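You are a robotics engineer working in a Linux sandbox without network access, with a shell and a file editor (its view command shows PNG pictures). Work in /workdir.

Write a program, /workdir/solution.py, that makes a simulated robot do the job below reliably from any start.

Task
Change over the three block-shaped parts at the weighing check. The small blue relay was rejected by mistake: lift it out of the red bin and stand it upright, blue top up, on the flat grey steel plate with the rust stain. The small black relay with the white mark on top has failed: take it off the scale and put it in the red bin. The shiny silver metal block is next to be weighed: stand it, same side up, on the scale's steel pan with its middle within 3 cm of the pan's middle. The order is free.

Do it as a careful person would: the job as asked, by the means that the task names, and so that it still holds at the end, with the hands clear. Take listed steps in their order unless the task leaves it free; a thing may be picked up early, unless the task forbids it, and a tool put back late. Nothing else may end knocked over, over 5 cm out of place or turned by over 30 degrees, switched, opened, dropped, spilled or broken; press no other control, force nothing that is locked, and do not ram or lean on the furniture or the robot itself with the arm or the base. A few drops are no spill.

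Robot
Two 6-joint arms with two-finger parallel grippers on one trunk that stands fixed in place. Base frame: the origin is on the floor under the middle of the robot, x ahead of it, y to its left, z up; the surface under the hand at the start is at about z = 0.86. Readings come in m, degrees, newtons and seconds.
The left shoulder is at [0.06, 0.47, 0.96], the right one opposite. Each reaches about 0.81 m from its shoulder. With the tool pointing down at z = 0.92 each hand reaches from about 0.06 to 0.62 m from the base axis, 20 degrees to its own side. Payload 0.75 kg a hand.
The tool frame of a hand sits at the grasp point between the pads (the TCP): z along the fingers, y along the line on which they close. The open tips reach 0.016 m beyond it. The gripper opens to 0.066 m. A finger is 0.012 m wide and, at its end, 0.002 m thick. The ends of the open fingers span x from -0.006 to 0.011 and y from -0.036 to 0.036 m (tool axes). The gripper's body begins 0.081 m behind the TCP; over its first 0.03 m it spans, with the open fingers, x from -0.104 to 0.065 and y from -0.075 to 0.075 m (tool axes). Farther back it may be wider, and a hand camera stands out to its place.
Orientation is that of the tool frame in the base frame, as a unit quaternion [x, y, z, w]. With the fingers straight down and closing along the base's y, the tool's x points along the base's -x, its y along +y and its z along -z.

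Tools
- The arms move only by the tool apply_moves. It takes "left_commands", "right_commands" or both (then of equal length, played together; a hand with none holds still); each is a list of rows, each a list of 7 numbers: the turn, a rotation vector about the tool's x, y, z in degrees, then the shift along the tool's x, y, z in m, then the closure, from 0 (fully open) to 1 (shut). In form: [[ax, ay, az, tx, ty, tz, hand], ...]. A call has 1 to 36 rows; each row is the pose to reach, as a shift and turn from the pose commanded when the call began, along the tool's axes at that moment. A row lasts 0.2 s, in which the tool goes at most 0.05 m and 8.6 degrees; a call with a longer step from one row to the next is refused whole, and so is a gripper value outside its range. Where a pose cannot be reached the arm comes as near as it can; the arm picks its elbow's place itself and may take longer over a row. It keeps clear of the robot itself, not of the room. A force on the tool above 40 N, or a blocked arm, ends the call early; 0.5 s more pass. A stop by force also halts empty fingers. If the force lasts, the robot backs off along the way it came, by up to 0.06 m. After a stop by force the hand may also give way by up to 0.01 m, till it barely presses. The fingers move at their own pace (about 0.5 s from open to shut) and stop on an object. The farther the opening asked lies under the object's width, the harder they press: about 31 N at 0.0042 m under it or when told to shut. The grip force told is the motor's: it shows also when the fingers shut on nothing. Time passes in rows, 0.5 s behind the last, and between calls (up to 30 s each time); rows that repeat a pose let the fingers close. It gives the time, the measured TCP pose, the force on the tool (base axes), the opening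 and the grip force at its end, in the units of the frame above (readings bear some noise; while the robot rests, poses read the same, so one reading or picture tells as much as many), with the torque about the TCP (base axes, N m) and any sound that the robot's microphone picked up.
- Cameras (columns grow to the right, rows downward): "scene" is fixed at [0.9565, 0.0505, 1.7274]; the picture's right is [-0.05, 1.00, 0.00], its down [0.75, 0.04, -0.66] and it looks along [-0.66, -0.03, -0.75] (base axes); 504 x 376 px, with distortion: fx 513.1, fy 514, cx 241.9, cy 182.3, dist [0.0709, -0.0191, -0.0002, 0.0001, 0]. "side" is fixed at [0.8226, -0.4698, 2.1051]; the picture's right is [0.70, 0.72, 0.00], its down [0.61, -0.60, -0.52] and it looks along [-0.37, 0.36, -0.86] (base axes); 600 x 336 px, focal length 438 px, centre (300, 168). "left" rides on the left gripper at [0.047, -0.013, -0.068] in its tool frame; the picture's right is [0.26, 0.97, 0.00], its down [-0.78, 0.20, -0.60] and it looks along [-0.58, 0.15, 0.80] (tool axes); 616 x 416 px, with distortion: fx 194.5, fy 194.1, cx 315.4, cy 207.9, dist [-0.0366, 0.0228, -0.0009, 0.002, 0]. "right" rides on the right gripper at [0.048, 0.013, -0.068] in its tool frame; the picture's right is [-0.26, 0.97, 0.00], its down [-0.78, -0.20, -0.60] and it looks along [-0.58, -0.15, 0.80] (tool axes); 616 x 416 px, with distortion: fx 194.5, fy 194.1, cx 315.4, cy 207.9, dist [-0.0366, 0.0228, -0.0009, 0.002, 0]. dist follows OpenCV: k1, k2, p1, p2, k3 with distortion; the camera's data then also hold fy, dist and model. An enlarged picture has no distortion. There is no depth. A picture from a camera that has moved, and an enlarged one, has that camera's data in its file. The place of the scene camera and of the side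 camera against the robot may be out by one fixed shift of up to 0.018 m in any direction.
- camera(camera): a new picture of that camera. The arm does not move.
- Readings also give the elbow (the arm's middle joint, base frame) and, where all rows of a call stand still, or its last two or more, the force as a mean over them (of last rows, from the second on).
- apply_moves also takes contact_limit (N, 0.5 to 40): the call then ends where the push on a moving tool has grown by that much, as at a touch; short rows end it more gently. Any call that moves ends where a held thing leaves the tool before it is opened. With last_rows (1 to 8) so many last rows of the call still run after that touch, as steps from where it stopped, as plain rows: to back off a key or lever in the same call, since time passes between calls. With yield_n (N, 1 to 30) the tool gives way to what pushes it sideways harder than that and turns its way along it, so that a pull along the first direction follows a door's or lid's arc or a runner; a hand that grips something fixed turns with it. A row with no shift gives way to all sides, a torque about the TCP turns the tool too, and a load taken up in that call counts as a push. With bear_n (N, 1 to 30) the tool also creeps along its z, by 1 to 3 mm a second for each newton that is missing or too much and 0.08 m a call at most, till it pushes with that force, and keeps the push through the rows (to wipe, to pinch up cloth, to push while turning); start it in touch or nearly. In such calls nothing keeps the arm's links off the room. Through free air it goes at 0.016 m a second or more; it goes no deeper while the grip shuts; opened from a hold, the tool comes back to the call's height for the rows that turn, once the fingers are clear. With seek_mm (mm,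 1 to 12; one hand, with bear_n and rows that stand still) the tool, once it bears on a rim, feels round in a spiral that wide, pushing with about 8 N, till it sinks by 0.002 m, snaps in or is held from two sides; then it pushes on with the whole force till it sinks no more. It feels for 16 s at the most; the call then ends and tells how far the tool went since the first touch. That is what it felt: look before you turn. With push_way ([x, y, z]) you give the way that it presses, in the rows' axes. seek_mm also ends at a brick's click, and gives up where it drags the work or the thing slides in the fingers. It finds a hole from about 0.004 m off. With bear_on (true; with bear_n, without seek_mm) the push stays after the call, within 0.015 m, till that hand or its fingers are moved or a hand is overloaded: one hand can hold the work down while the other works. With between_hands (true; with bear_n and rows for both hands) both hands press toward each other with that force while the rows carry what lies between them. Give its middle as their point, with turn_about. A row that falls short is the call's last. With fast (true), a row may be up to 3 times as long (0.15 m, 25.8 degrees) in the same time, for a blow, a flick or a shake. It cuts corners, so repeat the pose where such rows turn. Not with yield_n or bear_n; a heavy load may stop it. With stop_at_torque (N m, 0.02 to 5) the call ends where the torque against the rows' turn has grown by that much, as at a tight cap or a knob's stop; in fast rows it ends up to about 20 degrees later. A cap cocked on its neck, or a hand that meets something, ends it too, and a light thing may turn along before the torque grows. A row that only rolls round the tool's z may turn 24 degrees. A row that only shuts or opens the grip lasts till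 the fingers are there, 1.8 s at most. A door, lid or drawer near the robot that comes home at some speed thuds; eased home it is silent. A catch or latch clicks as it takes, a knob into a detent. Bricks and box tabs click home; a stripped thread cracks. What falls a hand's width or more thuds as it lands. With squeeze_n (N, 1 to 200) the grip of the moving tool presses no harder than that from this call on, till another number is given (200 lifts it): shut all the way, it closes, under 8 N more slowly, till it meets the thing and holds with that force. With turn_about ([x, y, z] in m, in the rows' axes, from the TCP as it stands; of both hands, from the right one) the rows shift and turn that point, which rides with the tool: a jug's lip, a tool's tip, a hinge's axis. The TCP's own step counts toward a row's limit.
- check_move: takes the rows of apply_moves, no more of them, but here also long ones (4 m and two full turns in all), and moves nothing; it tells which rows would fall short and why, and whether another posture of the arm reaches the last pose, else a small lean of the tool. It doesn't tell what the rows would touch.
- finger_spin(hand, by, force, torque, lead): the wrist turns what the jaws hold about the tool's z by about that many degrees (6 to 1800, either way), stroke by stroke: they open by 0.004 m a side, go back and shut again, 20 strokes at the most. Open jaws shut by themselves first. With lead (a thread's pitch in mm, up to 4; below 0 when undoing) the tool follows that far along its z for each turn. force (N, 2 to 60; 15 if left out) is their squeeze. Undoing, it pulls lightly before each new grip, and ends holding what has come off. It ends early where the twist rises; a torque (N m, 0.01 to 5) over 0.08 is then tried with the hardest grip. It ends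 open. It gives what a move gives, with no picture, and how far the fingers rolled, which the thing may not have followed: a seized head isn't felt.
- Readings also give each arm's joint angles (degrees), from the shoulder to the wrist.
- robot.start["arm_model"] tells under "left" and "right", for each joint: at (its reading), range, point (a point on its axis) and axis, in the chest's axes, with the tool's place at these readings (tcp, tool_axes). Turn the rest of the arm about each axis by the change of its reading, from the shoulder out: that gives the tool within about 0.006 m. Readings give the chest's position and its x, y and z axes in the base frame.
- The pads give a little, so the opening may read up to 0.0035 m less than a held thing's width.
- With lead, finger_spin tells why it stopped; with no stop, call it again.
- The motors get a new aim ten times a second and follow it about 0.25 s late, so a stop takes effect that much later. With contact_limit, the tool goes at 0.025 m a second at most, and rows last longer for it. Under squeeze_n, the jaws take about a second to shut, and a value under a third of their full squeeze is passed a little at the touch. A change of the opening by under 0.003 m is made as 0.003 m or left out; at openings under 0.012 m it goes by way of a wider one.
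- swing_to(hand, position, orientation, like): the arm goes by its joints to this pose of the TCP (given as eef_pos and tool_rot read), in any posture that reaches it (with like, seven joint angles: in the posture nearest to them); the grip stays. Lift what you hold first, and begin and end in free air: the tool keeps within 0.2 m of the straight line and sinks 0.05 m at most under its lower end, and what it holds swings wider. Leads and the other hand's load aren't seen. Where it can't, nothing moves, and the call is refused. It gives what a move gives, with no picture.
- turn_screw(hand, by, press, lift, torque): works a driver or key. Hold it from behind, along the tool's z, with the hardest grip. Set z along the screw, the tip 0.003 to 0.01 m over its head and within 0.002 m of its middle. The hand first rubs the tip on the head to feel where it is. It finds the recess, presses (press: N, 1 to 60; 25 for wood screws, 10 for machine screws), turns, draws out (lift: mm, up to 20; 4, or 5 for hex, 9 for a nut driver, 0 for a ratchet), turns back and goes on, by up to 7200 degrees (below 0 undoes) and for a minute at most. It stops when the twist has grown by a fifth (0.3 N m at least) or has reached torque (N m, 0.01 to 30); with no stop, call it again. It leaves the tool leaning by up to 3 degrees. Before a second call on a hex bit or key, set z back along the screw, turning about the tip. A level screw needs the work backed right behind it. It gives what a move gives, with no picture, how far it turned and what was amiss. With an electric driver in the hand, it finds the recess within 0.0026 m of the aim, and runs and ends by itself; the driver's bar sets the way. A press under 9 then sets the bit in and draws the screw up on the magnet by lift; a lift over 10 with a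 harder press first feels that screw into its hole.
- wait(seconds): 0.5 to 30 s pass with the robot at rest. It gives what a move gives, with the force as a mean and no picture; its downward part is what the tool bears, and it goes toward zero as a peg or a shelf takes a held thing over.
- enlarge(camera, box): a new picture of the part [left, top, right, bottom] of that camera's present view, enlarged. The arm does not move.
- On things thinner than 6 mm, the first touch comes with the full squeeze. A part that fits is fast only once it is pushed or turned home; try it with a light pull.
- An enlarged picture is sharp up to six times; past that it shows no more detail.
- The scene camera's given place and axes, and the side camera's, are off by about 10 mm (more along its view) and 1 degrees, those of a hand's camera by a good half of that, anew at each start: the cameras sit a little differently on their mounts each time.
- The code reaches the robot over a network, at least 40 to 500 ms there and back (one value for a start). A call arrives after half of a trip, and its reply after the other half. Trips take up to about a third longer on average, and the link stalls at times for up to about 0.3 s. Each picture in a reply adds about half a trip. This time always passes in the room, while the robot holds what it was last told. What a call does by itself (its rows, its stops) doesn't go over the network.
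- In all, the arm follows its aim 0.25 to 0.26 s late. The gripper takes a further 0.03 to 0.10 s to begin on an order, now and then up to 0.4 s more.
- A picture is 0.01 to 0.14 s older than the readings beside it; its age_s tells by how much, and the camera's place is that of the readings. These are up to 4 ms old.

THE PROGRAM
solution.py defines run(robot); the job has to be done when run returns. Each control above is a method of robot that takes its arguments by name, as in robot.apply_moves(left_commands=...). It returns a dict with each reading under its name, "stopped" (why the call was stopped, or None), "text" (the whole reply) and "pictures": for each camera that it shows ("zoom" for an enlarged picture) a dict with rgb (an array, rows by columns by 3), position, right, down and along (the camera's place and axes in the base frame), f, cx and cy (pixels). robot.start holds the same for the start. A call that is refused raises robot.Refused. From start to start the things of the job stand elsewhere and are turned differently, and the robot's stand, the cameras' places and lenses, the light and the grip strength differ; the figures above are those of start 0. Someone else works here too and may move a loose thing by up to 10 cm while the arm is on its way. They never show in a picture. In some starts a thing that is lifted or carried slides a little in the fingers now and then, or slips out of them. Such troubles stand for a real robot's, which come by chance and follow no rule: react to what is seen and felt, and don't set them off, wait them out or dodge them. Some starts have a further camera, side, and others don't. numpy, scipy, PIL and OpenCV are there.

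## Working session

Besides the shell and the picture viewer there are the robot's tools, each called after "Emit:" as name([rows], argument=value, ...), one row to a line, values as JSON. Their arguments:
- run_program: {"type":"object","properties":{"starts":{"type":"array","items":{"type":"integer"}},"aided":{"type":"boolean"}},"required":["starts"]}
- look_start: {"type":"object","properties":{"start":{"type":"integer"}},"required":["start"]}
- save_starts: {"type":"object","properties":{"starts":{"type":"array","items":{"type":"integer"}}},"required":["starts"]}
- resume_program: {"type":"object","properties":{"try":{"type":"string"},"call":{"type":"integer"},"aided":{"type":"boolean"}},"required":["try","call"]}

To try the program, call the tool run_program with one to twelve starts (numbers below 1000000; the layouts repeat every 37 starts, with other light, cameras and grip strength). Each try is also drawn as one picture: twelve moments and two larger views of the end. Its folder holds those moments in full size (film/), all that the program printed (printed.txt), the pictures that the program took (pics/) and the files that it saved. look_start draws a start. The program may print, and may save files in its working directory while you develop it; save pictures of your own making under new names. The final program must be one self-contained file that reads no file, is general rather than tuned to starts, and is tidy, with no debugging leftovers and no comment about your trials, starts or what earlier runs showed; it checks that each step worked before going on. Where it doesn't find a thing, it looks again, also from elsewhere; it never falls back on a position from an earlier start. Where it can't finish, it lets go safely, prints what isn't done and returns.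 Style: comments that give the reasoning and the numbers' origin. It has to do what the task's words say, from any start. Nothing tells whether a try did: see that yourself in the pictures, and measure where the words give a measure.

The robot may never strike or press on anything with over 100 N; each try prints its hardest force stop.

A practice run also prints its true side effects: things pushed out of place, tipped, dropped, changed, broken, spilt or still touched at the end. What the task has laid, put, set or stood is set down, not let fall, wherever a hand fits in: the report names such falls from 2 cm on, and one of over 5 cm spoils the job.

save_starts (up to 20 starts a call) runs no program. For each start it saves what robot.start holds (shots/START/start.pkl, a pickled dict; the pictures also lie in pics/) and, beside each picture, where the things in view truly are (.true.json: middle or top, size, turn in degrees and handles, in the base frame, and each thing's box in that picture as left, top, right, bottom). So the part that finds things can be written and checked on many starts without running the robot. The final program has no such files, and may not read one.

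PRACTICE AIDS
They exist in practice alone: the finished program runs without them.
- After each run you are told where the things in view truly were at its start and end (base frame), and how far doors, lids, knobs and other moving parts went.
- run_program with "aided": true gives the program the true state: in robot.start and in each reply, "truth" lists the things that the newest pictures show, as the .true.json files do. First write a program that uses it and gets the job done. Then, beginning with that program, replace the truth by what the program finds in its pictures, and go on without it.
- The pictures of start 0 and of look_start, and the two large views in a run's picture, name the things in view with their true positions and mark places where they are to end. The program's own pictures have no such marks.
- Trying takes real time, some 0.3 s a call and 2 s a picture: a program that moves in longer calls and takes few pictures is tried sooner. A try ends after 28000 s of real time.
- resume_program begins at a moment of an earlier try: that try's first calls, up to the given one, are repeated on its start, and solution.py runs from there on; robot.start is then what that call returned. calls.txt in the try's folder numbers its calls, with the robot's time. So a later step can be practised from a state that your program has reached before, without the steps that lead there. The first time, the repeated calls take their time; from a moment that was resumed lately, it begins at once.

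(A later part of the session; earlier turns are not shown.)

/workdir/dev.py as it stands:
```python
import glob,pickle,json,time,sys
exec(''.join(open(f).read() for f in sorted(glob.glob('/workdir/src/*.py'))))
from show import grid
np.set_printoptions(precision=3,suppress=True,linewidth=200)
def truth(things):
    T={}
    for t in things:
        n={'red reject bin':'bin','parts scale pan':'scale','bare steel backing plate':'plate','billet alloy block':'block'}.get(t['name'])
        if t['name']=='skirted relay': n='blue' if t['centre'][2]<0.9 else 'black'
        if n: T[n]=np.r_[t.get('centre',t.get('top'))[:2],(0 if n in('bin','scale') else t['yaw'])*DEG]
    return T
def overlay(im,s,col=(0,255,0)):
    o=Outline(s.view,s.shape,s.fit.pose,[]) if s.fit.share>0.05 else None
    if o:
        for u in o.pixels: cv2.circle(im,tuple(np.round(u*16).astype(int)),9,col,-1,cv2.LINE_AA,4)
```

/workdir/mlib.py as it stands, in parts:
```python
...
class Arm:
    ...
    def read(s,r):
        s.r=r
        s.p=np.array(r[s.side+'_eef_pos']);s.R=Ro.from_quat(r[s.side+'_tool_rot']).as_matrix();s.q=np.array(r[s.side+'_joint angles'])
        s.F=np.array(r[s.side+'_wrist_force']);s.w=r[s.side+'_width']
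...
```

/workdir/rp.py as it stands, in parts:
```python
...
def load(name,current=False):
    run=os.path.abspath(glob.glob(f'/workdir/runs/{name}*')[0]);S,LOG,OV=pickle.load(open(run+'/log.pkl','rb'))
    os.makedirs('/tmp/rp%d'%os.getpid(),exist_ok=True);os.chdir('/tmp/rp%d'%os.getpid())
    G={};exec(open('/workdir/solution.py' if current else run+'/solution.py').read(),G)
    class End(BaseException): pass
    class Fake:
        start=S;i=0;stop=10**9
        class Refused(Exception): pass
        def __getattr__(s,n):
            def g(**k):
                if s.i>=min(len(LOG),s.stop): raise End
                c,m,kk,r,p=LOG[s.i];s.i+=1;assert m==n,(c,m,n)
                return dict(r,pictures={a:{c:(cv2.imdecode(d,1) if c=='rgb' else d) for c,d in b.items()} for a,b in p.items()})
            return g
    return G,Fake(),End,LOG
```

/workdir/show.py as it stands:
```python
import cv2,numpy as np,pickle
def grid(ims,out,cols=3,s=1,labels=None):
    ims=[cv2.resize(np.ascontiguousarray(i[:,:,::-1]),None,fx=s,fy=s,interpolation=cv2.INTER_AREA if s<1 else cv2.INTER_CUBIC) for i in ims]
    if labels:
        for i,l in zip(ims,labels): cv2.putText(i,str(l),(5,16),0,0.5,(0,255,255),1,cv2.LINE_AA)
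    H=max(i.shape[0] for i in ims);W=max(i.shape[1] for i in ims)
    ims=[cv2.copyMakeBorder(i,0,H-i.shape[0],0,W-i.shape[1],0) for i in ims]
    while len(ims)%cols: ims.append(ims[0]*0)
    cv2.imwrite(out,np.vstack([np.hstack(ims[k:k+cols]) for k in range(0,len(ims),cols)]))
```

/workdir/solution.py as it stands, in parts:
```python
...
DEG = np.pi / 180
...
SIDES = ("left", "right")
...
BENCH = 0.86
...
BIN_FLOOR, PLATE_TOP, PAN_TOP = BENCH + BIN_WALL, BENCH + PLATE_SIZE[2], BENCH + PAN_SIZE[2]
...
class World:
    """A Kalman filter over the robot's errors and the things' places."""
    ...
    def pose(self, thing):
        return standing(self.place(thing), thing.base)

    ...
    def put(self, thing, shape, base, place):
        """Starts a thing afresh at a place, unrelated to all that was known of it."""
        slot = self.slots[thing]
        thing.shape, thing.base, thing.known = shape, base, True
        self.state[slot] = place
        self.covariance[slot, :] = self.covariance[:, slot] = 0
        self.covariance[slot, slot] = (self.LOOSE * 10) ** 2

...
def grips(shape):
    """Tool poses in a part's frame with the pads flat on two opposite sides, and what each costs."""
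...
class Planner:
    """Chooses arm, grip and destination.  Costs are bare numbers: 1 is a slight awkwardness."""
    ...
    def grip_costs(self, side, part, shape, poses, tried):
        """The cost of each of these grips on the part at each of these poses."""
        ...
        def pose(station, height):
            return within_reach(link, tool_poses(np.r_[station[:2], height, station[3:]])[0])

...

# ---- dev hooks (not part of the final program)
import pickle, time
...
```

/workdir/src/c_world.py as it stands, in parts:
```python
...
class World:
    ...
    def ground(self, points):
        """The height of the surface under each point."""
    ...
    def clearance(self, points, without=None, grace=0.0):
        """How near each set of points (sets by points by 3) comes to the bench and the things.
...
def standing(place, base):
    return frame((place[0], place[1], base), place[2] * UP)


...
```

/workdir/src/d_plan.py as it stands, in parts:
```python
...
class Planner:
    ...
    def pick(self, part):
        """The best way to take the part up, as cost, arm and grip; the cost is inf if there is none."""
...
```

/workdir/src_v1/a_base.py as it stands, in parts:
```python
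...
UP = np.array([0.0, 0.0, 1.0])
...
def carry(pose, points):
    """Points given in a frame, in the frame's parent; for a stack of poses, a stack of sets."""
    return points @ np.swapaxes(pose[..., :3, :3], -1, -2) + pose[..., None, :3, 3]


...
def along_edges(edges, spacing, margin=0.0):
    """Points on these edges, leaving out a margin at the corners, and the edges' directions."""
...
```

```bash
cd /workdir && for s in 2 15; do echo == $s; grep -v "afresh\|mount\|settle" runs/016_start$s/trace.txt | cut -c1-170; done; cat tt.py
```

```text
== 2
  0 FIND ['red bin', 'scale', 'steel plate', 'blue relay', 'black relay', 'silver block']
  4  locate red bin True (491,173,-1) z860 [(0.22, (49, 18)), (0.04, (53, 23))]
  4  locate scale True (439,-137,-0) z860 [(0.56, (44, -14))]
  8  locate steel plate True (302,295,9) z860 [(0.97, (30, 30)), (0.96, (30, 30)), (0.95, (30, 30))]
  8  locate blue relay True (450,150,-1) z864 [(0.41, (45, 15)), (0.41, (45, 15)), (0.41, (45, 15)), (0.4, (45, 15)), (0.26, (45, 15))]
  8  locate black relay True (374,-120,-17) z910 [(0.46, (39, -12)), (0.44, (37, -12)), (0.42, (38, -12)), (0.42, (38, -12)), (0.42, (37, -12)), (0.42, (38, -12)), (0.41,
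  8  locate silver block True (293,70,-92) z860 [(0.26, (28, 7)), (0.26, (28, 7)), (0.26, (28, 7)), (-0.13, (65, -5)), (-0.16, (27, 2))]
  8 TAKE blue relay left (451,150,-1) z864 w27 tilt5 h27 yaw89 cost[3.8, 103.5, 4.4]
 16   refresh blue relay left True m0.85 c1.00 s1.00 (453,150,1) z864
 20   refresh blue relay left True m0.77 c0.94 s0.91 (452,150,1) z864
 21   fingers 0 -> 26.9 32.2
 21 DELIVER blue relay left (array([306., 294., 870.]), 60, np.float64(0.2))
 27 DROP blue relay [ 381.  227. 1061.]
 28 SOUND ['heard: thud']
 30   fingers 0 -> 0.0 24.7
 30 MISHAP the blue relay has slipped out
 33 FIND ['blue relay']
 40  locate blue relay True (332,316,-65) z870 LYING [(0.4, (33, 32)), (0.39, (33, 32)), (0.39, (33, 32)), (0.39, (33, 32)), (-0.33, (35, 31))]
 40 TAKE blue relay left (332,316,-65) z870 LYING w46 tilt0 h23 yaw25 cost[8.2, 11.3, 4.4]
 47   refresh blue relay left True m0.84 c0.75 s1.00 (333,317,-66) z870 LYING
 51   refresh blue relay left True m0.76 c0.76 s0.90 (333,317,-66) z870 LYING
 52   fingers 0 -> 44.9 32.0
 52 DELIVER blue relay left (array([269., 180., 860.]), -60, np.float64(8.8))
 58   in hand m0.77 s0.67 [-0.1 -0.3  1.3] [ 0.6  0.7 -0. ]
 61   touch [9.4, -0.0] dz 2.0 Fz [6.7, 9.3, 9.1]
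 65   refresh blue relay left True m0.86 c0.75 s1.00 (271,183,-150) z860 LYING
 65 TAKE blue relay left (271,183,-150) z860 LYING w27 tilt-10 h24 yaw30 cost[7.8, 14.7, 4.8]
 76   refresh blue relay left True m0.90 c0.75 s1.00 (271,182,-150) z860 LYING
 80   refresh blue relay left True m0.82 c0.75 s0.97 (271,182,-150) z860 LYING
 81   fingers 0 -> 26.9 32.2
 81 DELIVER blue relay left (array([317., 180., 860.]), 0, np.float64(7.6))
 85   in hand m0.66 s0.56 [ 0.5 -0.2  1.5] [0.3 1.6 0.3]
 88   touch [11.8, -0.0] dz 0.3 Fz [7.0, 11.7, 11.9]
 92   refresh blue relay left True m0.71 c0.75 s1.00 (318,179,-180) z860 LYING
 92 TAKE blue relay left (318,179,-180) z860 LYING w27 tilt-50 h23 yaw0 cost[3.8, 15.1, 4.8]
102   refresh blue relay left True m0.60 c0.74 s0.67 (320,180,180) z860 LYING
106   refresh blue relay left True m0.59 c1.00 s0.92 (320,180,179) z860 LYING
107   fingers 0 -> 26.9 31.5
107 DELIVER blue relay left (array([309., 296., 870.]), 135, np.float64(0.2))
114   in hand m0.83 s0.58 [ 1.8 -0.2  0.8] [-0.  -2.4 -0.3]
117   touch [11.9, 0.6] dz -0.7 Fz [-1.0, 5.8, 5.6]
121   refresh blue relay left True m0.80 c1.00 s1.00 (314,294,-47) z870
121 TAKE silver block right (295,73,-93) z860 w43 tilt30 h26 yaw177 cost[11.8, 4.8]
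134   refresh silver block right True m0.61 c1.00 s1.00 (294,72,-92) z860
141   refresh silver block right True m0.67 c1.00 s0.92 (294,72,-93) z860
146   fingers 0 -> 40.8 31.9
146 DELIVER silver block right (array([ 448., -162.,  910.]), 150, np.float64(2.4))
154   in hand m0.64 s0.58 [-0.8 -0.5  7. ] [-0.2  3.6 -0.2]
158   in hand m0.66 s0.58 [-0.  -0.1 -0. ] [-0.3  0.1 -0. ]
161   touch [9.0, 0.3] dz 1.5 Fz [3.2, 7.0, 5.8]
165   refresh silver block right True m0.67 c1.00 s1.00 (451,-160,-120) z910
165 TAKE black relay right (374,-118,-17) z910 w27 tilt-10 h27 yaw-17 cost[5.0]
173   refresh black relay right True m0.89 c0.98 s1.00 (374,-118,-18) z910
177   refresh black relay right True m0.65 c0.88 s0.95 (374,-118,-19) z910
178   fingers 0 -> 26.9 32.0
178 DELIVER black relay right (array([317.,  30., 860.]), 90, np.float64(5.3))
181 DROP black relay [367. -95. 989.]
184   fingers 0 -> 0.0 23.1
184 MISHAP the black relay has slipped out
187 FIND ['black relay']
193  locate black relay True (406,-96,-2) z910 LYING [(0.5, (41, -10)), (0.5, (41, -10)), (0.49, (40, -10)), (0.47, (40, -10)), (0.46, (41, -10)), (0.46, (41, -10)), (-0.
193 TAKE black relay right (406,-96,-2) z910 LYING w27 tilt-10 h24 yaw-2 cost[6.9]
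199   refresh black relay right True m0.90 c1.00 s1.00 (406,-96,-3) z910 LYING
203   refresh black relay right True m0.78 c1.00 s1.00 (406,-96,-3) z910 LYING
204   fingers 0 -> 26.9 31.5
204 DELIVER black relay right (array([292.,  60., 860.]), 60, np.float64(5.4))
210   in hand m0.84 s0.60 [ 2.1 -0.   2.9] [-0.1 -2.5  0.3]
214   touch [6.8, -0.0] dz 2.8 Fz [-4.3, 6.1, 8.8]
218   refresh black relay right True m0.90 c1.00 s1.00 (294,64,61) z860 LYING
218 TAKE black relay left (294,64,61) z860 LYING w46 tilt0 h23 yaw-29 cost[1.6]
231   refresh black relay left True m0.86 c1.00 s1.00 (295,64,61) z860 LYING
235   refresh black relay left True m0.73 c1.00 s0.93 (295,64,61) z860 LYING
236   fingers 0 -> 44.9 31.8
236 DELIVER black relay left (array([463., 139., 864.]), -90, np.float64(0.7))
244   in hand m0.85 s0.59 [ 0.9 -0.1  3.1] [-0.3 -0.   0. ]
248   in hand m0.84 s0.59 [-0.  -0.1 -0.1] [-0.3  0.1 -0.1]
251   touch [7.4, 0.0] dz 2.7 Fz [4.8, 8.7, 10.8]
255   refresh black relay left True m0.84 c0.98 s1.00 (462,139,1) z864 LYING
265 CONFIRM True [np.float64(0.02), np.float64(0.1), np.float64(0.02), np.float64(0.07)]
265 END cpu 41 sim 362.9 red b(493,150,-0) z860 scale(447,-162,-0) z860 steel(308,295,8) z860 blue (314,294,-48) z870 black(463,140,1) z864 LYING silve(451,-160,-120) z91
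265 offsets [ 0.7 -0.2 -0.2 -2.  -0.2 -0.2] [ 0.7  0.3 -0.7 -3.2 -0.1  4.2]
== 15
  0 FIND ['red bin', 'scale', 'steel plate', 'blue relay', 'black relay', 'silver block']
  4  locate red bin True (533,174,0) z860 [(0.28, (55, 19))]
  4  locate scale True (487,-125,0) z860 [(0.55, (49, -14))]
  8  locate steel plate True (328,308,82) z860 [(0.88, (32, 31)), (0.84, (33, 31)), (0.82, (32, 31))]
  8  locate blue relay True (505,201,2) z864 [(0.22, (51, 20)), (0.21, (50, 20)), (0.21, (51, 20)), (0.19, (51, 20)), (-0.09, (48, 20))]
  8  locate black relay True (423,-216,-47) z910 [(0.37, (42, -22)), (0.36, (42, -22)), (0.36, (42, -22)), (0.36, (42, -22)), (0.25, (44, -20)), (0.1, (42, -22)), (-0.14,
  8  locate silver block True (307,126,85) z860 [(0.35, (30, 13)), (0.35, (30, 12)), (0.35, (30, 12)), (0.35, (30, 12)), (-0.2, (32, 7)), (-0.22, (33, 17)), (-0.23, (33, 
  8 TAKE blue relay left (508,207,2) z864 w27 tilt5 h27 yaw-88 cost[3.6, 103.5, 6.0]
 16   refresh blue relay left True m0.82 c0.99 s1.00 (505,209,2) z864
 20   refresh blue relay left True m0.84 c0.87 s0.90 (505,208,2) z864
 21   fingers 0 -> 27.2 22.0
 21 DELIVER blue relay left (array([328., 314., 870.]), -90, np.float64(0.0))
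 27 DROP blue relay [ 371.  286. 1006.]
 28 SOUND ['heard: thud']
 30   fingers 0 -> 0.0 17.3
 30 MISHAP the blue relay has slipped out
 33 FIND ['blue relay']
 40  locate blue relay True (418,301,-117) z860 LYING [(0.21, (42, 30)), (0.2, (42, 30))]
 40 TAKE blue relay left (418,301,-117) z860 LYING w46 tilt-30 h25 yaw-27 cost[8.8, 17.7, 6.0]
 48   refresh blue relay left True m0.61 c1.00 s1.00 (418,299,-117) z860 LYING
 53   refresh blue relay left False m0.38 c1.00 s0.88 (419,299,-117) z860 LYING
 54   fingers 0 -> 45.4 22.1
 54 DELIVER blue relay left (array([399.,   0., 910.]), -90, np.float64(7.1))
 65   in hand m0.70 s0.62 [ 1.6 -0.2  1.3] [ 0.3 -0.7  0.2]
 68   touch [11.4, -0.0] dz 1.5 Fz [6.1, 9.0, 8.4]
 72   refresh blue relay left True m0.72 c1.00 s1.00 (399,-1,179) z910 LYING
 72 TAKE blue relay left (399,-1,179) z910 LYING w27 tilt50 h19 yaw-181 cost[3.4, 19.8, 5.9]
 79   refresh blue relay left True m0.85 c1.00 s1.00 (398,0,180) z910 LYING
 83   refresh blue relay left True m0.79 c1.00 s0.95 (398,0,-179) z910 LYING
 85   fingers 0 -> 27.2 22.4
 85 DELIVER blue relay left (array([328., 312., 870.]), -45, np.float64(0.0))
 92   in hand m0.80 s0.58 [ 0.2 -0.2 -0.7] [ 0.1 -0.  -0.2]
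 95   touch [11.1, 0.2] dz 0.4 Fz [5.4, 8.5, 6.8]
 99   refresh blue relay left True m0.63 c1.00 s1.00 (329,311,-45) z870
 99 TAKE silver block right (305,125,85) z860 w54 tilt-30 h28 yaw85 cost[17.4, 6.0]
109   refresh silver block right True m0.39 c0.74 s1.00 (338,88,77) z860
109 MISHAP the silver block is not as planned for
109 TAKE silver block right (338,88,77) z860 w54 tilt-20 h34 yaw77 cost[103.5, 8.4]
118   refresh steel plate right False m0.28 c1.00 s0.60 (328,313,84) z860
118   refresh silver block right True m0.67 c1.00 s1.00 (340,87,80) z860
126   refresh silver block right True m0.67 c1.00 s0.85 (339,87,80) z860
127   fingers 0 -> 54.3 22.1
127 DELIVER silver block right (array([ 505., -105.,  910.]), 60, np.float64(0.0))
135   in hand m0.69 s0.74 [ 0.9  0.9 -1.5] [ 0.4 -5.9 -0.2]
139   touch [11.2, -0.0] dz 0.6 Fz [-1.9, 5.6, 7.8]
143   refresh silver block right True m0.76 c1.00 s1.00 (508,-104,59) z910
143 TAKE black relay right (430,-211,-46) z910 w27 tilt-20 h28 yaw44 cost[7.5]
149   refresh black relay right True m0.91 c1.00 s1.00 (429,-211,-48) z910
153   refresh black relay right True m0.74 c1.00 s0.95 (428,-211,-49) z910
154   fingers 0 -> 27.2 22.2
154 DELIVER black relay right (array([323.,  90., 860.]), 90, np.float64(5.8))
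159 DROP black relay [340.  36. 972.]
162   fingers 0 -> 0.0 16.4
162 MISHAP the black relay has slipped out
165 FIND ['black relay']
172  locate black relay True (317,134,-53) z860 LYING [(0.42, (32, 13)), (0.42, (32, 14)), (0.42, (32, 13)), (0.42, (32, 13)), (0.42, (32, 14)), (0.42, (32, 13)), (0.05, 
172 TAKE black relay left (317,134,-53) z860 LYING w27 tilt0 h23 yaw-53 cost[1.8]
179   refresh black relay left True m0.83 c1.00 s1.00 (317,135,-53) z860 LYING
183   refresh black relay left True m0.72 c1.00 s1.00 (317,134,-53) z860 LYING
184   fingers 0 -> 26.9 22.0
184 DELIVER black relay left (array([517., 197., 864.]), -90, np.float64(0.6))
192   in hand m0.89 s0.68 [ 1.1 -0.2  3.3] [-0.3 -1.6  0.6]
196   in hand m0.89 s0.68 [ 0.1 -0.   0.2] [-0.2 -1.2  0.2]
200   touch [9.8, -0.0] dz 2.2 Fz [-8.6, 11.1, 9.2]
204   refresh black relay left True m0.84 c0.99 s1.00 (512,193,-89) z864 LYING
204 MISHAP the black relay is not standing where it was set down
204 FIND ['black relay']
214  locate black relay True (514,192,-89) z864 LYING [(0.29, (51, 19)), (0.29, (52, 19)), (0.29, (51, 19)), (0.27, (52, 19)), (-0.19, (52, 19)), (-0.2, (52, 19))]
214 TAKE black relay left (514,192,-89) z864 LYING w27 tilt-5 h24 yaw-89 cost[4.3]
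222   refresh black relay left True m0.82 c0.99 s1.00 (515,192,-89) z864 LYING
226   refresh black relay left True m0.80 c0.76 s0.95 (515,192,-89) z864 LYING
227   fingers 0 -> 26.0 21.8
227 DELIVER black relay left (array([517., 186., 864.]), -90, np.float64(0.5))
233   in hand m0.89 s0.59 [ 0.1 -0.   1.9] [-0.  -2.8  0.1]
237   touch [8.9, 0.3] dz 0.9 Fz [-3.8, 8.7, 10.0]
241   refresh black relay left True m0.80 c0.97 s1.00 (521,184,-90) z864 LYING
251 CONFIRM True [np.float64(0.0), np.float64(0.06), np.float64(0.06), np.float64(0.01)]
251 END cpu 41 sim 399.2 red b(547,206,0) z860 scale(503,-105,0) z860 steel(328,312,83) z860 blue (329,311,-45) z870 black(521,184,-90) z864 LYING silve(508,-105,59) z910
251 offsets [ 0.5 -0.4  0.5  0.5 -0.9  2.3] [-0.8  0.  -0.6  1.4 -1.5 -1. ]
import sys,pickle,glob
run=glob.glob(f'runs/{sys.argv[1]}*')[0];S,LOG,OV=pickle.load(open(run+'/log.pkl','rb'))
name=sys.argv[2];last=None
for c,n,k,r,p in LOG:
    t=r.get('truth')
    if not t: continue
    ths=t['things'] if isinstance(t,dict) and 'things' in t else t
    for x in ths:
        if name in x['name']:
            d={a:b for a,b in x.items() if a not in('box','name','boxes')}
            if d!=last: print(c,d)
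            last=d
```

```bash
cd /workdir && for s in 0 1; do echo == $s; grep "DROP\|MISHAP\|FIND\|locate\|TAKE\|DELIVER\|STOPPED" runs/016_start$s/trace.txt | tail -n +8| cut -c1-150; done
```

```text
== 0
  8 TAKE blue relay left (449,153,1) z864 w27 tilt5 h33 yaw-89 cost[4.1, 103.5, 6.3]
 23 DELIVER blue relay left (array([264., 353., 870.]), -90, np.float64(0.0))
 27 DROP blue relay [ 425.  182. 1066.]
 30 MISHAP the blue relay has slipped out
 33 FIND ['blue relay']
 40  locate blue relay True (424,198,88) z864 LYING [(0.05, (42, 20)), (0.04, (42, 20)), (0.03, (43, 20))]
 40 TAKE black relay right (360,-169,-13) z910 w27 tilt-30 h28 yaw77 cost[inf, 10.4, 6.5]
 52 DELIVER black relay right (array([266., 150., 860.]), 60, np.float64(8.6))
 56 DROP black relay [299.  42. 977.]
 59 MISHAP the black relay has slipped out
 62 FIND ['black relay']
 69  locate black relay False (298,43,-114) z860 [(-0.15, (26, 3)), (-0.25, (27, 3)), (-0.44, (32, 1)), (-0.47, (30, 6)), (-0.5, (32, 0)), (-0.53, (32
 69 FIND ['black relay']
 75  locate black relay True (274,33,-27) z860 [(0.13, (26, 3)), (0.12, (26, 3))]
 75 TAKE silver block right (295,37,-76) z860 w43 tilt-10 h33 yaw14 cost[inf, inf, 4.2]
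 82 MISHAP the silver block is not where it was
 82 FIND ['silver block']
 90  locate silver block False (296,35,-75) z860 [(-0.11, (19, -7)), (-0.13, (18, -8)), (-0.24, (39, 11)), (-0.38, (26, 3)), (-0.49, (40, 13))]
 90 FIND ['silver block']
 96  locate silver block False (296,35,-75) z860 [(-0.06, (28, -1)), (-0.06, (28, -3)), (-0.07, (35, -5)), (-0.07, (27, -5)), (-0.08, (27, -6)), (-0.1
 96 FIND ['silver block']
102  locate silver block False (296,35,-75) z860 [(-0.1, (26, -33)), (-0.13, (53, 56)), (-0.15, (27, -33)), (-0.24, (28, -28)), (-0.26, (27, -33)), (-
102 FIND ['silver block']
108  locate silver block False (296,35,-75) z860 [(-0.02, (27, 51)), (-0.03, (27, 51)), (-0.04, (68, 9)), (-0.11, (35, 7)), (-0.11, (35, 7)), (-0.13, 
108 FIND ['silver block']
116  locate silver block False (295,35,-75) z860 [(-0.06, (69, 55)), (-0.14, (27, -33)), (-0.15, (32, 28)), (-0.19, (28, -28)), (-0.19, (26, 1)), (-0.
116 TAKE black relay left (274,31,-26) z860 w27 tilt-5 h27 yaw-116 cost[inf, 4.4]
131 MISHAP the black relay is not where it was
131 FIND ['black relay']
142  locate black relay False (274,31,-26) z860 [(-0.13, (27, 3)), (-0.22, (27, 5)), (-0.3, (27, 3)), (-0.31, (60, 9)), (-0.42, (27, 3)), (-0.44, (27,
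142 FIND ['black relay']
148  locate black relay False (274,31,-26) z860 [(-0.13, (27, 3)), (-0.14, (27, 3)), (-0.21, (27, 3)), (-0.27, (31, 6)), (-0.39, (31, 6)), (-0.4, (31,
148 FIND ['black relay']
156  locate black relay True (295,31,-26) z860 [(0.03, (28, 3)), (-0.01, (27, 5)), (-0.07, (27, 3)), (-0.17, (27, 3)), (-0.28, (27, 5)), (-0.32, (26, 
156 TAKE black relay left (295,31,-26) z860 w27 tilt-5 h27 yaw-116 cost[inf, 4.4]
168 STOPPED stopped in row 1 (left hand): the force on the tool passed its limit at 58 N (the readings are from after the stop); the commanded pose is
168 MISHAP the left arm was stopped: stopped in row 1 (left hand): the force on the tool passed its limit at 58 N (the readings are from after the sto
168 TAKE black relay left (294,31,-27) z860 w27 tilt0 h33 yaw63 cost[inf, 5.0]
180 MISHAP the black relay is not where it was
== 1
  8 TAKE blue relay left (452,99,-1) z864 w27 tilt5 h27 yaw89 cost[3.2, 103.5, 103.5]
 22 DELIVER blue relay left (array([346., 286., 870.]), 75, np.float64(0.2))
 28 DROP blue relay [ 381.  222. 1030.]
 31 MISHAP the blue relay has slipped out
 34 FIND ['blue relay']
 41  locate blue relay True (476,218,-31) z860 LYING [(0.26, (47, 22)), (0.26, (48, 22))]
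 41 TAKE black relay right (411,-225,5) z910 w27 tilt-30 h28 yaw5 cost[12.1, 11.3, 103.5]
 47 MISHAP the black relay is not as planned for
 47 TAKE silver block right (287,57,-54) z860 w43 tilt-10 h27 yaw36 cost[12.1, 11.3, 2.8]
 60 DELIVER silver block right (array([ 447., -207.,  910.]), 0, np.float64(2.3))
 78 TAKE black relay right (388,-143,3) z910 w27 tilt0 h27 yaw93 cost[11.5, 5.7]
 90 DELIVER black relay right (array([290.,   0., 860.]), 60, np.float64(5.9))
 93 DROP black relay [332. -56. 984.]
 96 MISHAP the black relay has slipped out
 99 FIND ['black relay']
106  locate black relay False (332,-57,-109) z860 [(-0.13, (25, -10))]
106 FIND ['black relay']
112  locate black relay False (332,-57,-109) z860 [(-0.19, (31, -18))]
112 FIND ['black relay']
118  locate black relay False (332,-57,-109) z860 [(-0.15, (20, 27)), (-0.16, (63, -22)), (-0.17, (63, -22)), (-0.2, (63, -22))]
118 FIND ['black relay']
124  locate black relay False (332,-57,-109) z860 [(-0.03, (28, -8)), (-0.15, (30, -7)), (-0.3, (35, 17)), (-0.33, (63, -22))]
124 FIND ['black relay']
132  locate black relay False (332,-57,-109) z860 [(-0.25, (63, -22)), (-0.25, (63, -22)), (-0.26, (63, -22)), (-0.26, (63, -22))]
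132 TAKE blue relay left (476,221,-31) z860 LYING w46 tilt30 h22 yaw59 cost[11.6]
145 DELIVER blue relay left (array([291.,  90., 860.]), -120, np.float64(7.8))
164 TAKE blue relay left (298,88,150) z860 LYING w27 tilt-50 h23 yaw-30 cost[3.7]
180 DELIVER blue relay left (array([346., 289., 870.]), 135, np.float64(0.2))
```

View /workdir/runs/016_start1/film.png

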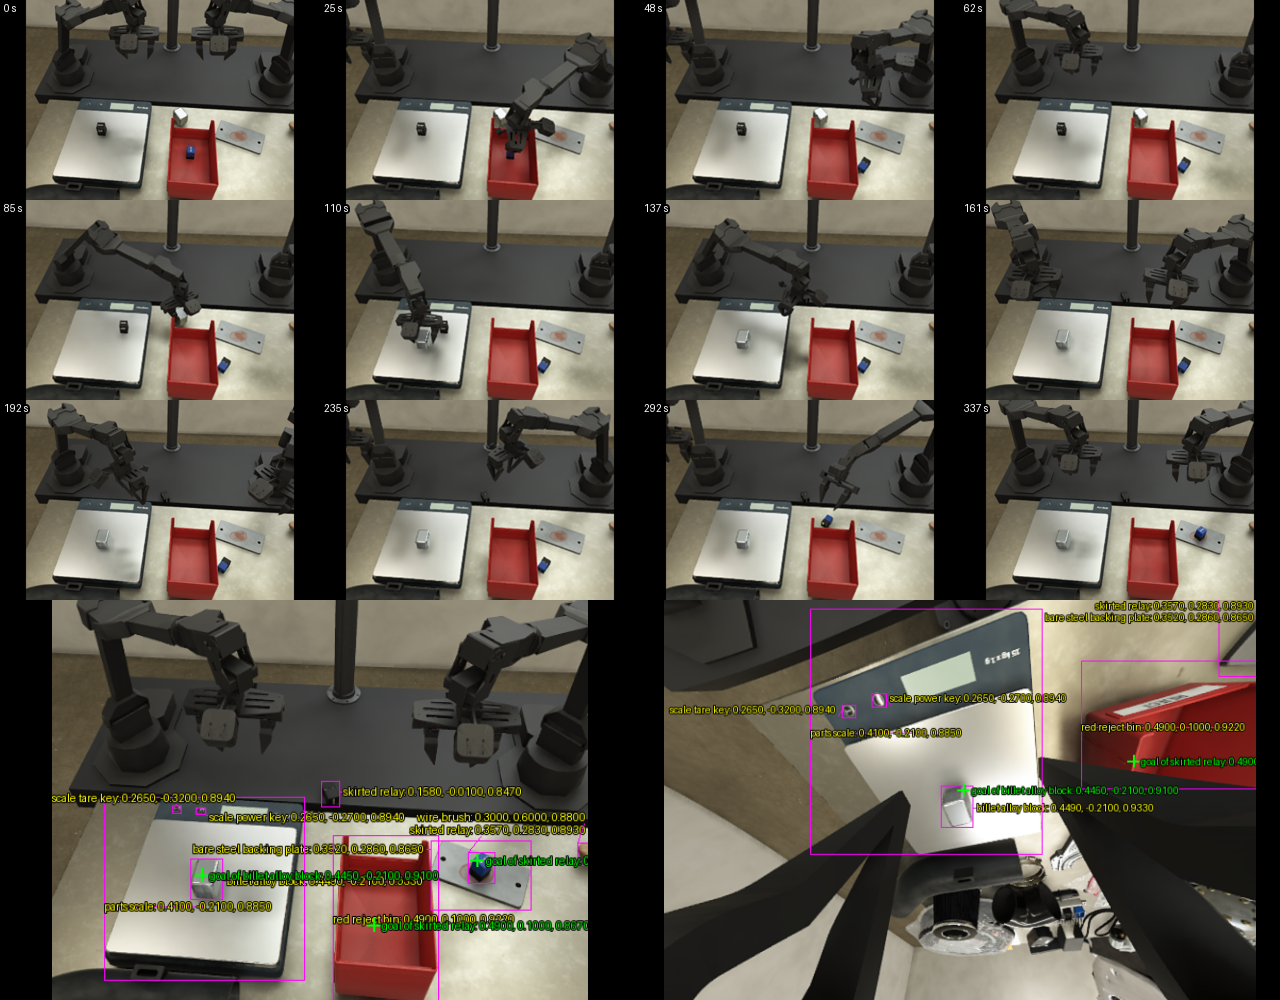

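```bash
cd /workdir && cat t13.py; cat > t14.py <<'EOF'
# feasibility map of taking a lying/upright relay anywhere in the bin, on true places of a layout
import sys,pickle,numpy as np,json,glob
exec(open('/workdir/solution.py').read().split('# ---- dev hooks')[0])
def world(n):
    S=pickle.load(open(f'/workdir/shots/{n}/start.pkl','rb'));W=World(S);return W
W=world(0);P=Planner(W)
def setup(W,bx,by):
    W.put(W.bin,W.bin.shape,BENCH,(bx,by,0));W.put(W.scale,W.scale.shape,BENCH,(bx-0.045,by-0.31,0));W.put(W.plate,W.plate.shape,BENCH,(0.3,by+0.19,1))
for bx,by in((0.49,0.15),(0.54,0.2),(0.49,0.1)):
  setup(W,bx,by);print('bin',bx,by)
  for turn in (0,45,90):
    print(' turn',turn)
    hx,hy=[abs(np.cos(turn*DEG))*a+abs(np.sin(turn*DEG))*b for a,b in((.023,.0135),(.0135,.023))]
    for y in np.linspace(0.065-hy,-0.065+hy,5):
        row=[]
        for x in np.linspace(-0.107+hx,0.04,5):
            W.put(W.blue,W.blue.shapes[1],BIN_FLOOR,(bx+x,by+y,turn*DEG));t,own=grips(W.blue.shape)
            row.append(min((own+P.grip_costs(s,W.blue,W.blue.shape,W.pose(W.blue)[None],t)[0]).min() for s in SIDES))
        print('  y%4.0f'%(y*1000),' '.join('%5.1f'%r for r in row))
EOF
OMP_NUM_THREADS=1 python3 t14.py
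```

```text
from dev import *
def desc(W,side,tool):
    a=attitude(W.links[side],tool);return '%s yaw%4.0f st%.3f'%(side[0],a[5]/DEG,W.links[side].stretch(tool))
for st in map(int,sys.argv[1:]):
    S=pickle.load(open(f'shots/{st}/start.pkl','rb'))
    T=truth(sum([json.load(open(f'shots/{st}/pics/000_{c}.true.json'))['things'] for c in S['pictures']],[]))
    W=World(S);P=Planner(W)
    for n in T: th=getattr(W,n);W.put(th,th.shape,th.base,T[n])
    for n in('blue','black','block'):
        th=getattr(W,n);out=[];t0=time.time()
        for leg in range(3):
            c=P.pick(th);P.dbg=c[0];c=c[1:]
            if c[0] is None: out.append('NONE');break
            side,g=c;op=opening_for(grip_width(th.shape,g));pts,gr=hand_points(op);t=W.pose(th)@g
            d=P.release(side,th,g,t);t2=d.pose@g
            out.append('[%.1f w%.0f t%3.0f h%.0f %s c%.0f -> %.2f,%.2f %s c%.0f]'%(P.dbg,grip_width(th.shape,g)*1000,np.arcsin(g[2,0])/DEG,g[2,3]*1000,desc(W,side,t),1000*W.clearance(carry(t,pts),th,gr),*d.pose[:2,3],desc(W,side,t2)[2:],1000*W.clearance(carry(t2,pts),th,gr)))
            W.put(th,d.shape,d.stand[2,3],place_of(d.stand))
            if d.stand[2,3]!=BENCH and (n!='block' or np.linalg.norm(d.stand[:2,3]-T['scale'][:2])<0.02): break
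        print(st,n[:3],*out,'%.0fs'%(time.time()-t0),flush=True)
bin 0.49 0.15
 turn 0
  y  52   inf   inf   4.4   5.0   inf
  y  26   inf   inf   1.1   1.6   inf
  y   0  13.3   inf   2.6   2.9   inf
  y -26   inf   inf   0.7   0.9   inf
  y -52   inf   inf   3.8   3.9   inf
 turn 45
  y  39   inf   inf   inf   inf   inf
  y  20   inf   inf   inf   inf   inf
  y   0   inf   inf   inf   inf   inf
  y -20   inf   inf   inf   inf   inf
  y -39   inf   inf   inf   inf   inf
 turn 90
  y  42  13.3   inf   2.0   2.1  13.1
  y  21  13.1   inf   2.5   2.7   inf
  y   0  12.4   inf   2.2   2.8   inf
  y -21  12.5   inf   2.1   2.5   inf
  y -42  13.1   inf   1.5   0.9   inf
bin 0.54 0.2
 turn 0
  y  52   inf   inf   4.4   8.3   inf
  y  26   inf   inf   1.1   2.2   inf
  y   0  13.3   inf   2.7   3.3   inf
  y -26   inf   inf   0.7   1.5   inf
  y -52   inf   inf   3.8   4.4   inf
 turn 45
  y  39   inf   inf   inf   inf   inf
  y  20   inf   inf   inf   inf   inf
  y   0   inf   inf   inf   inf   inf
  y -20   inf   inf   inf   inf   inf
  y -39   inf   inf   inf   inf   inf
 turn 90
  y  42  13.2   inf   2.1   7.0  13.1
  y  21  12.9   inf   2.4   3.2   inf
  y   0  12.4   inf   2.4   3.2   inf
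  y -21  12.5   inf   2.2   3.1   inf
  y -42   inf   inf   1.5   1.3   inf
bin 0.49 0.1
 turn 0
  y  52   inf   inf   5.6   inf   inf
  y  26   inf   inf   2.0   inf   inf
  y   0  13.3   inf   3.1   4.1   inf
  y -26   inf   inf   1.2   7.9   inf
  y -52   inf   inf   4.0   5.0   inf
 turn 45
  y  39   inf   inf   inf   inf   inf
  y  20   inf   inf   inf   inf   inf
  y   0   inf   inf   inf   inf   inf
  y -20   inf   inf   inf   inf   inf
  y -39   inf   inf   inf   inf   inf
 turn 90
  y  42  13.2   inf   3.3  13.1  13.0
  y  21  13.1   inf   3.0   5.9   inf
  y   0  12.4   inf   3.0   4.0   inf
  y -21  12.5   inf   2.7   9.7   inf
  y -42  13.0   inf   1.6   1.7   inf
```

```bash
cd /workdir && cat mvd.py; python3 mvd.py 00 01 2>&1 | tail -40; cat dev.py | head -30
```

```text
from dev import *
np.set_printoptions(precision=0)
# things that moved while no hand held anything near them
def named(th):
    out={}
    rel=[x for x in th if x['name']=='skirted relay']
    for x in th:
        if x['name']!='skirted relay' and 'centre' in x and any(k in x['name'] for k in('billet','plate','bin','parts scale')): out[x['name'][:10]]=x
    return out,rel
for run in sorted(sum([glob.glob(f'runs/{a}*') for a in sys.argv[1:]],[])):
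    if not glob.glob(run+'/log.pkl'): continue
    S,LOG,OV=pickle.load(open(run+'/log.pkl','rb'));last={};out=[];rels=[];T={s:tool_reading(S,s)[:3,3] for s in SIDES};held=0
    for c,n,k,r,p in LOG:
        if 'truth' not in r: continue
        th=r['truth'];th=th['things'] if isinstance(th,dict) else th;o,rel=named(th)
        if n=='apply_moves': T={s:tool_reading(r,s)[:3,3] for s in SIDES}
        for x in rel:
            if len(rels)<2 and all(np.linalg.norm(np.array(x['centre'])-q)>0.01 for q in rels): rels.append(np.array(x['centre']))
        if len(rel)==2 and len(rels)==2:
            P=np.array([x['centre'] for x in rel]);perm=(0,1) if np.linalg.norm(P-rels,axis=1).min()<=np.linalg.norm(P[::-1]-rels,axis=1).min() else (1,0)
            for i in (0,1): o['rel%d'%i]=rel[perm[i]];rels[i]=P[perm[i]]
        for nme,x in o.items():
            P=np.array(x['centre'])
            if nme in last and np.linalg.norm(P-last[nme])>0.004:
                d=min(np.linalg.norm(P-t) for t in T.values())
                if d>0.025: out.append('%s@%d %s->%s d%.0f'%(nme,c,last[nme]*1000,(P-last[nme])*1000,d*1000))
            last[nme]=P
    print(run[5:],' | '.join(out))
Traceback (most recent call last):
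  File "/workdir/mvd.py", line 12, in <module>
    S,LOG,OV=pickle.load(open(run+'/log.pkl','rb'));last={};out=[];rels=[];T={s:tool_reading(S,s)[:3,3] for s in SIDES};held=0
    ^^^^^^^^
ValueError: not enough values to unpack (expected 3, got 2)
import glob,pickle,json,time,sys
exec(''.join(open(f).read() for f in sorted(glob.glob('/workdir/src/*.py'))))
from show import grid
np.set_printoptions(precision=3,suppress=True,linewidth=200)
def truth(things):
    T={}
    for t in things:
        n={'red reject bin':'bin','parts scale pan':'scale','bare steel backing plate':'plate','billet alloy block':'block'}.get(t['name'])
        if t['name']=='skirted relay': n='blue' if t['centre'][2]<0.9 else 'black'
        if n: T[n]=np.r_[t.get('centre',t.get('top'))[:2],(0 if n in('bin','scale') else t['yaw'])*DEG]
    return T
def overlay(im,s,col=(0,255,0)):
    o=Outline(s.view,s.shape,s.fit.pose,[]) if s.fit.share>0.05 else None
    if o:
        for u in o.pixels: cv2.circle(im,tuple(np.round(u*16).astype(int)),9,col,-1,cv2.LINE_AA,4)
```

```bash
cd /workdir && OMP_NUM_THREADS=1 python3 mvd.py 006 007 008 009 010 015 016_start1 2>&1 | cut -c1-330 | tail -40
```

```text
006_start0 rel1@54 [ 361. -171.  933.]->[70.  1.  0.] d104 | rel1@55 [ 431. -170.  933.]->[12.  0.  0.] d105 | rel1@88 [265. 120. 893.]->[ -1.  24. -19.] d28
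009_start11 billet all@121 [322. 162. 883.]->[-24.   4.   0.] d83 | billet all@122 [298. 166. 883.]->[-31.   6.   0.] d89
009_start12 
009_start19 
009_start3 rel1@49 [ 373. -246.  933.]->[-1. -6.  0.] d85 | rel1@50 [ 372. -252.  933.]->[ -8. -45.   0.] d88
010_start38 
010_start39 
010_start41 rel1@52 [387. -67. 933.]->[-40. -72.   0.] d118
010_start42 rel1@49 [ 349. -219.  933.]->[64.  6.  0.] d93 | rel1@50 [ 413. -213.  933.]->[34.  3.  0.] d119
010_start43 billet all@131 [303.  22. 971.]->[ 31.  87. -88.] d168
010_start44 
010_start45 
010_start52 
015_start41 
015_start42 rel1@70 [342.   3. 933.]->[-1. -8.  0.] d75 | rel1@71 [341.  -5. 933.]->[ -4. -64.   0.] d99
015_start44 rel1@43 [ 326. -169.  933.]->[ 68. -29.   0.] d95
015_start50 
016_start1 rel0@29 [ 387.  222. 1028.]->[  95.   -6. -154.] d184 | rel1@45 [ 406. -226.  933.]->[-9. 48.  0.] d95 | rel1@46 [ 397. -178.  933.]->[-7. 32.  0.] d113 | rel1@94 [333. -62. 982.]->[-175.   52. -135.] d231
016_start15 rel0@28 [ 366.  281. 1002.]->[  45.   12. -128.] d139 | billet all@108 [300. 120. 883.]->[ 31. -40.   0.] d88 | rel1@160 [334.  30. 970.]->[-25.  85. -87.] d125 | rel1@161 [309. 115. 883.]->[ 2. 15. -9.] d161
```

```bash
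cd /workdir && cat > t15.py <<'EOF'
from dev import *
# planner feasibility after someone has slid a part by 5 to 10 cm
rng=np.random.default_rng(int(sys.argv[1]));bad=0;tot=0
for st in range(int(sys.argv[1]),20,2):
    S=pickle.load(open(f'shots/{st}/start.pkl','rb'))
    T=truth(sum([json.load(open(f'shots/{st}/pics/000_{c}.true.json'))['things'] for c in S['pictures']],[]))
    W=World(S);P=Planner(W)
    for n in sys.argv[2:]:
        for m in T: th=getattr(W,m);W.put(th,th.shape,th.base,T[m])
        W.blue.known=W.block.known=W.black.known=False
        th=getattr(W,n);th.known=True;out=[]
        for k in range(6):
            for _ in range(200):
                a=rng.uniform(0,6.3);d=rng.uniform(.05,.1)*np.array([np.cos(a),np.sin(a),0]);ok=True
                for f in np.linspace(0,1,8):
                    pts=carry(standing(T[n]+f*d,th.base),along_edges(th.shape.edges,0.005)[0]);
                    ok&=np.abs(W.ground(pts)-th.base).max()<1e-4 and pts[:,0].min()>0.22 and W.clearance(pts+0.002*UP,th,0.02)>0.004
                    if n=='block': ok&=W.clearance(pts[pts[:,2]<0.87]+0.02*UP,th,0.0)>0.004
                if ok: break
            if not ok: continue
            W.put(th,th.shape,th.base,T[n]+d);c=P.pick(th)[0];tot+=1
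            if c>12: bad+=c>50;out.append('%.0f@%s'%(c,((T[n]+d-T['bin'])*(1000,1000,1/DEG)).round()))
        if out: print(st,n,T['bin'][:2],*out,flush=True)
print(bad,'of',tot)
EOF
export OMP_NUM_THREADS=1; (timeout 560 python3 t15.py 0 block black blue > /tmp/a0 &  timeout 560 python3 t15.py 1 block black blue > /tmp/a1; wait); cat /tmp/a0 /tmp/a1
```

```text
0 blue [0.49 0.15] inf@[ 49. -42. -90.] inf@[ 53.   9. -90.] inf@[ 57. -10. -90.] inf@[ 44.  22. -90.] inf@[-78. -34. -90.] inf@[-49. -50. -90.]
2 blue [0.49 0.15] inf@[ 28.   4. -90.] inf@[ 39. -38. -90.]
4 blue [0.49 0.2 ] inf@[ 32.   3. -90.] inf@[-74. -38. -90.] inf@[-72. -47. -90.]
6 blue [0.49 0.15] 18@[ 31.  47. -90.] inf@[-69.  44. -90.] inf@[-75.  37. -90.]
8 blue [0.49 0.15] inf@[ 38. -16. -90.] inf@[ 26. -29. -90.]
10 blue [0.49 0.15] inf@[ 28.  -5. -90.] inf@[ 54.  21. -90.] inf@[ 36.  19. -90.] inf@[ 47.  46. -90.] inf@[ 47. -29. -90.]
12 blue [0.54 0.2 ] 14@[ 30.  43. -90.] inf@[-59. -49. -90.] inf@[ 49. -31. -90.]
14 blue [0.49 0.2 ] inf@[-88. -24. -90.]
16 blue [0.49 0.15] inf@[-68.  49. -90.] inf@[ 26.   1. -90.] inf@[-60. -46. -90.] inf@[ 48. -15. -90.]
18 blue [0.49 0.2 ] inf@[ 36.  17. -90.] inf@[ 33. -33. -90.] inf@[ 46.   3. -90.]
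30 of 156
1 blue [0.49 0.1 ] inf@[ 34.  19. -90.] 14@[-48.  50. -90.] inf@[-83. -28. -90.]
3 blue [0.49 0.05] inf@[ 48. -14. -90.] 13@[ 26.  35. -90.] inf@[ 29. -14. -90.] inf@[ 34.   8. -90.] inf@[ 23. -10. -90.] inf@[ 25.   7. -90.]
5 blue [0.49 0.2 ] inf@[-80. -32. -90.] inf@[-61.  47. -90.] inf@[-87.  26. -90.]
7 blue [0.49 0.15] inf@[-75.  39. -90.] inf@[-73. -41. -90.] inf@[ 34. -37. -90.] inf@[ 53. -30. -90.]
9 blue [0.49 0.15] inf@[ 46. -18. -90.]
11 blue [0.49 0.15] inf@[ 48.  24. -90.] inf@[ 48. -36. -90.] inf@[ 34. -47. -90.] inf@[-78.  47. -90.]
13 blue [0.49 0.15] inf@[ 28.  -8. -90.] inf@[ 26. -17. -90.]
15 blue [0.54 0.2 ] inf@[ 55. -15. -90.] inf@[ 26.   4. -90.] inf@[ 42. -36. -90.] inf@[-88.  36. -90.] inf@[ 39. -27. -90.]
17 blue [0.49 0.2 ] inf@[-74.  37. -90.] inf@[-89.  19. -90.] inf@[-67.  49. -90.] inf@[ 46.  21. -90.]
19 blue [0.49 0.1 ] 14@[ 12.  37. -90.] inf@[ 40. -22. -90.] inf@[ 18. -17. -90.] inf@[ 55.  -7. -90.] inf@[-89. -39. -90.]
34 of 180
```

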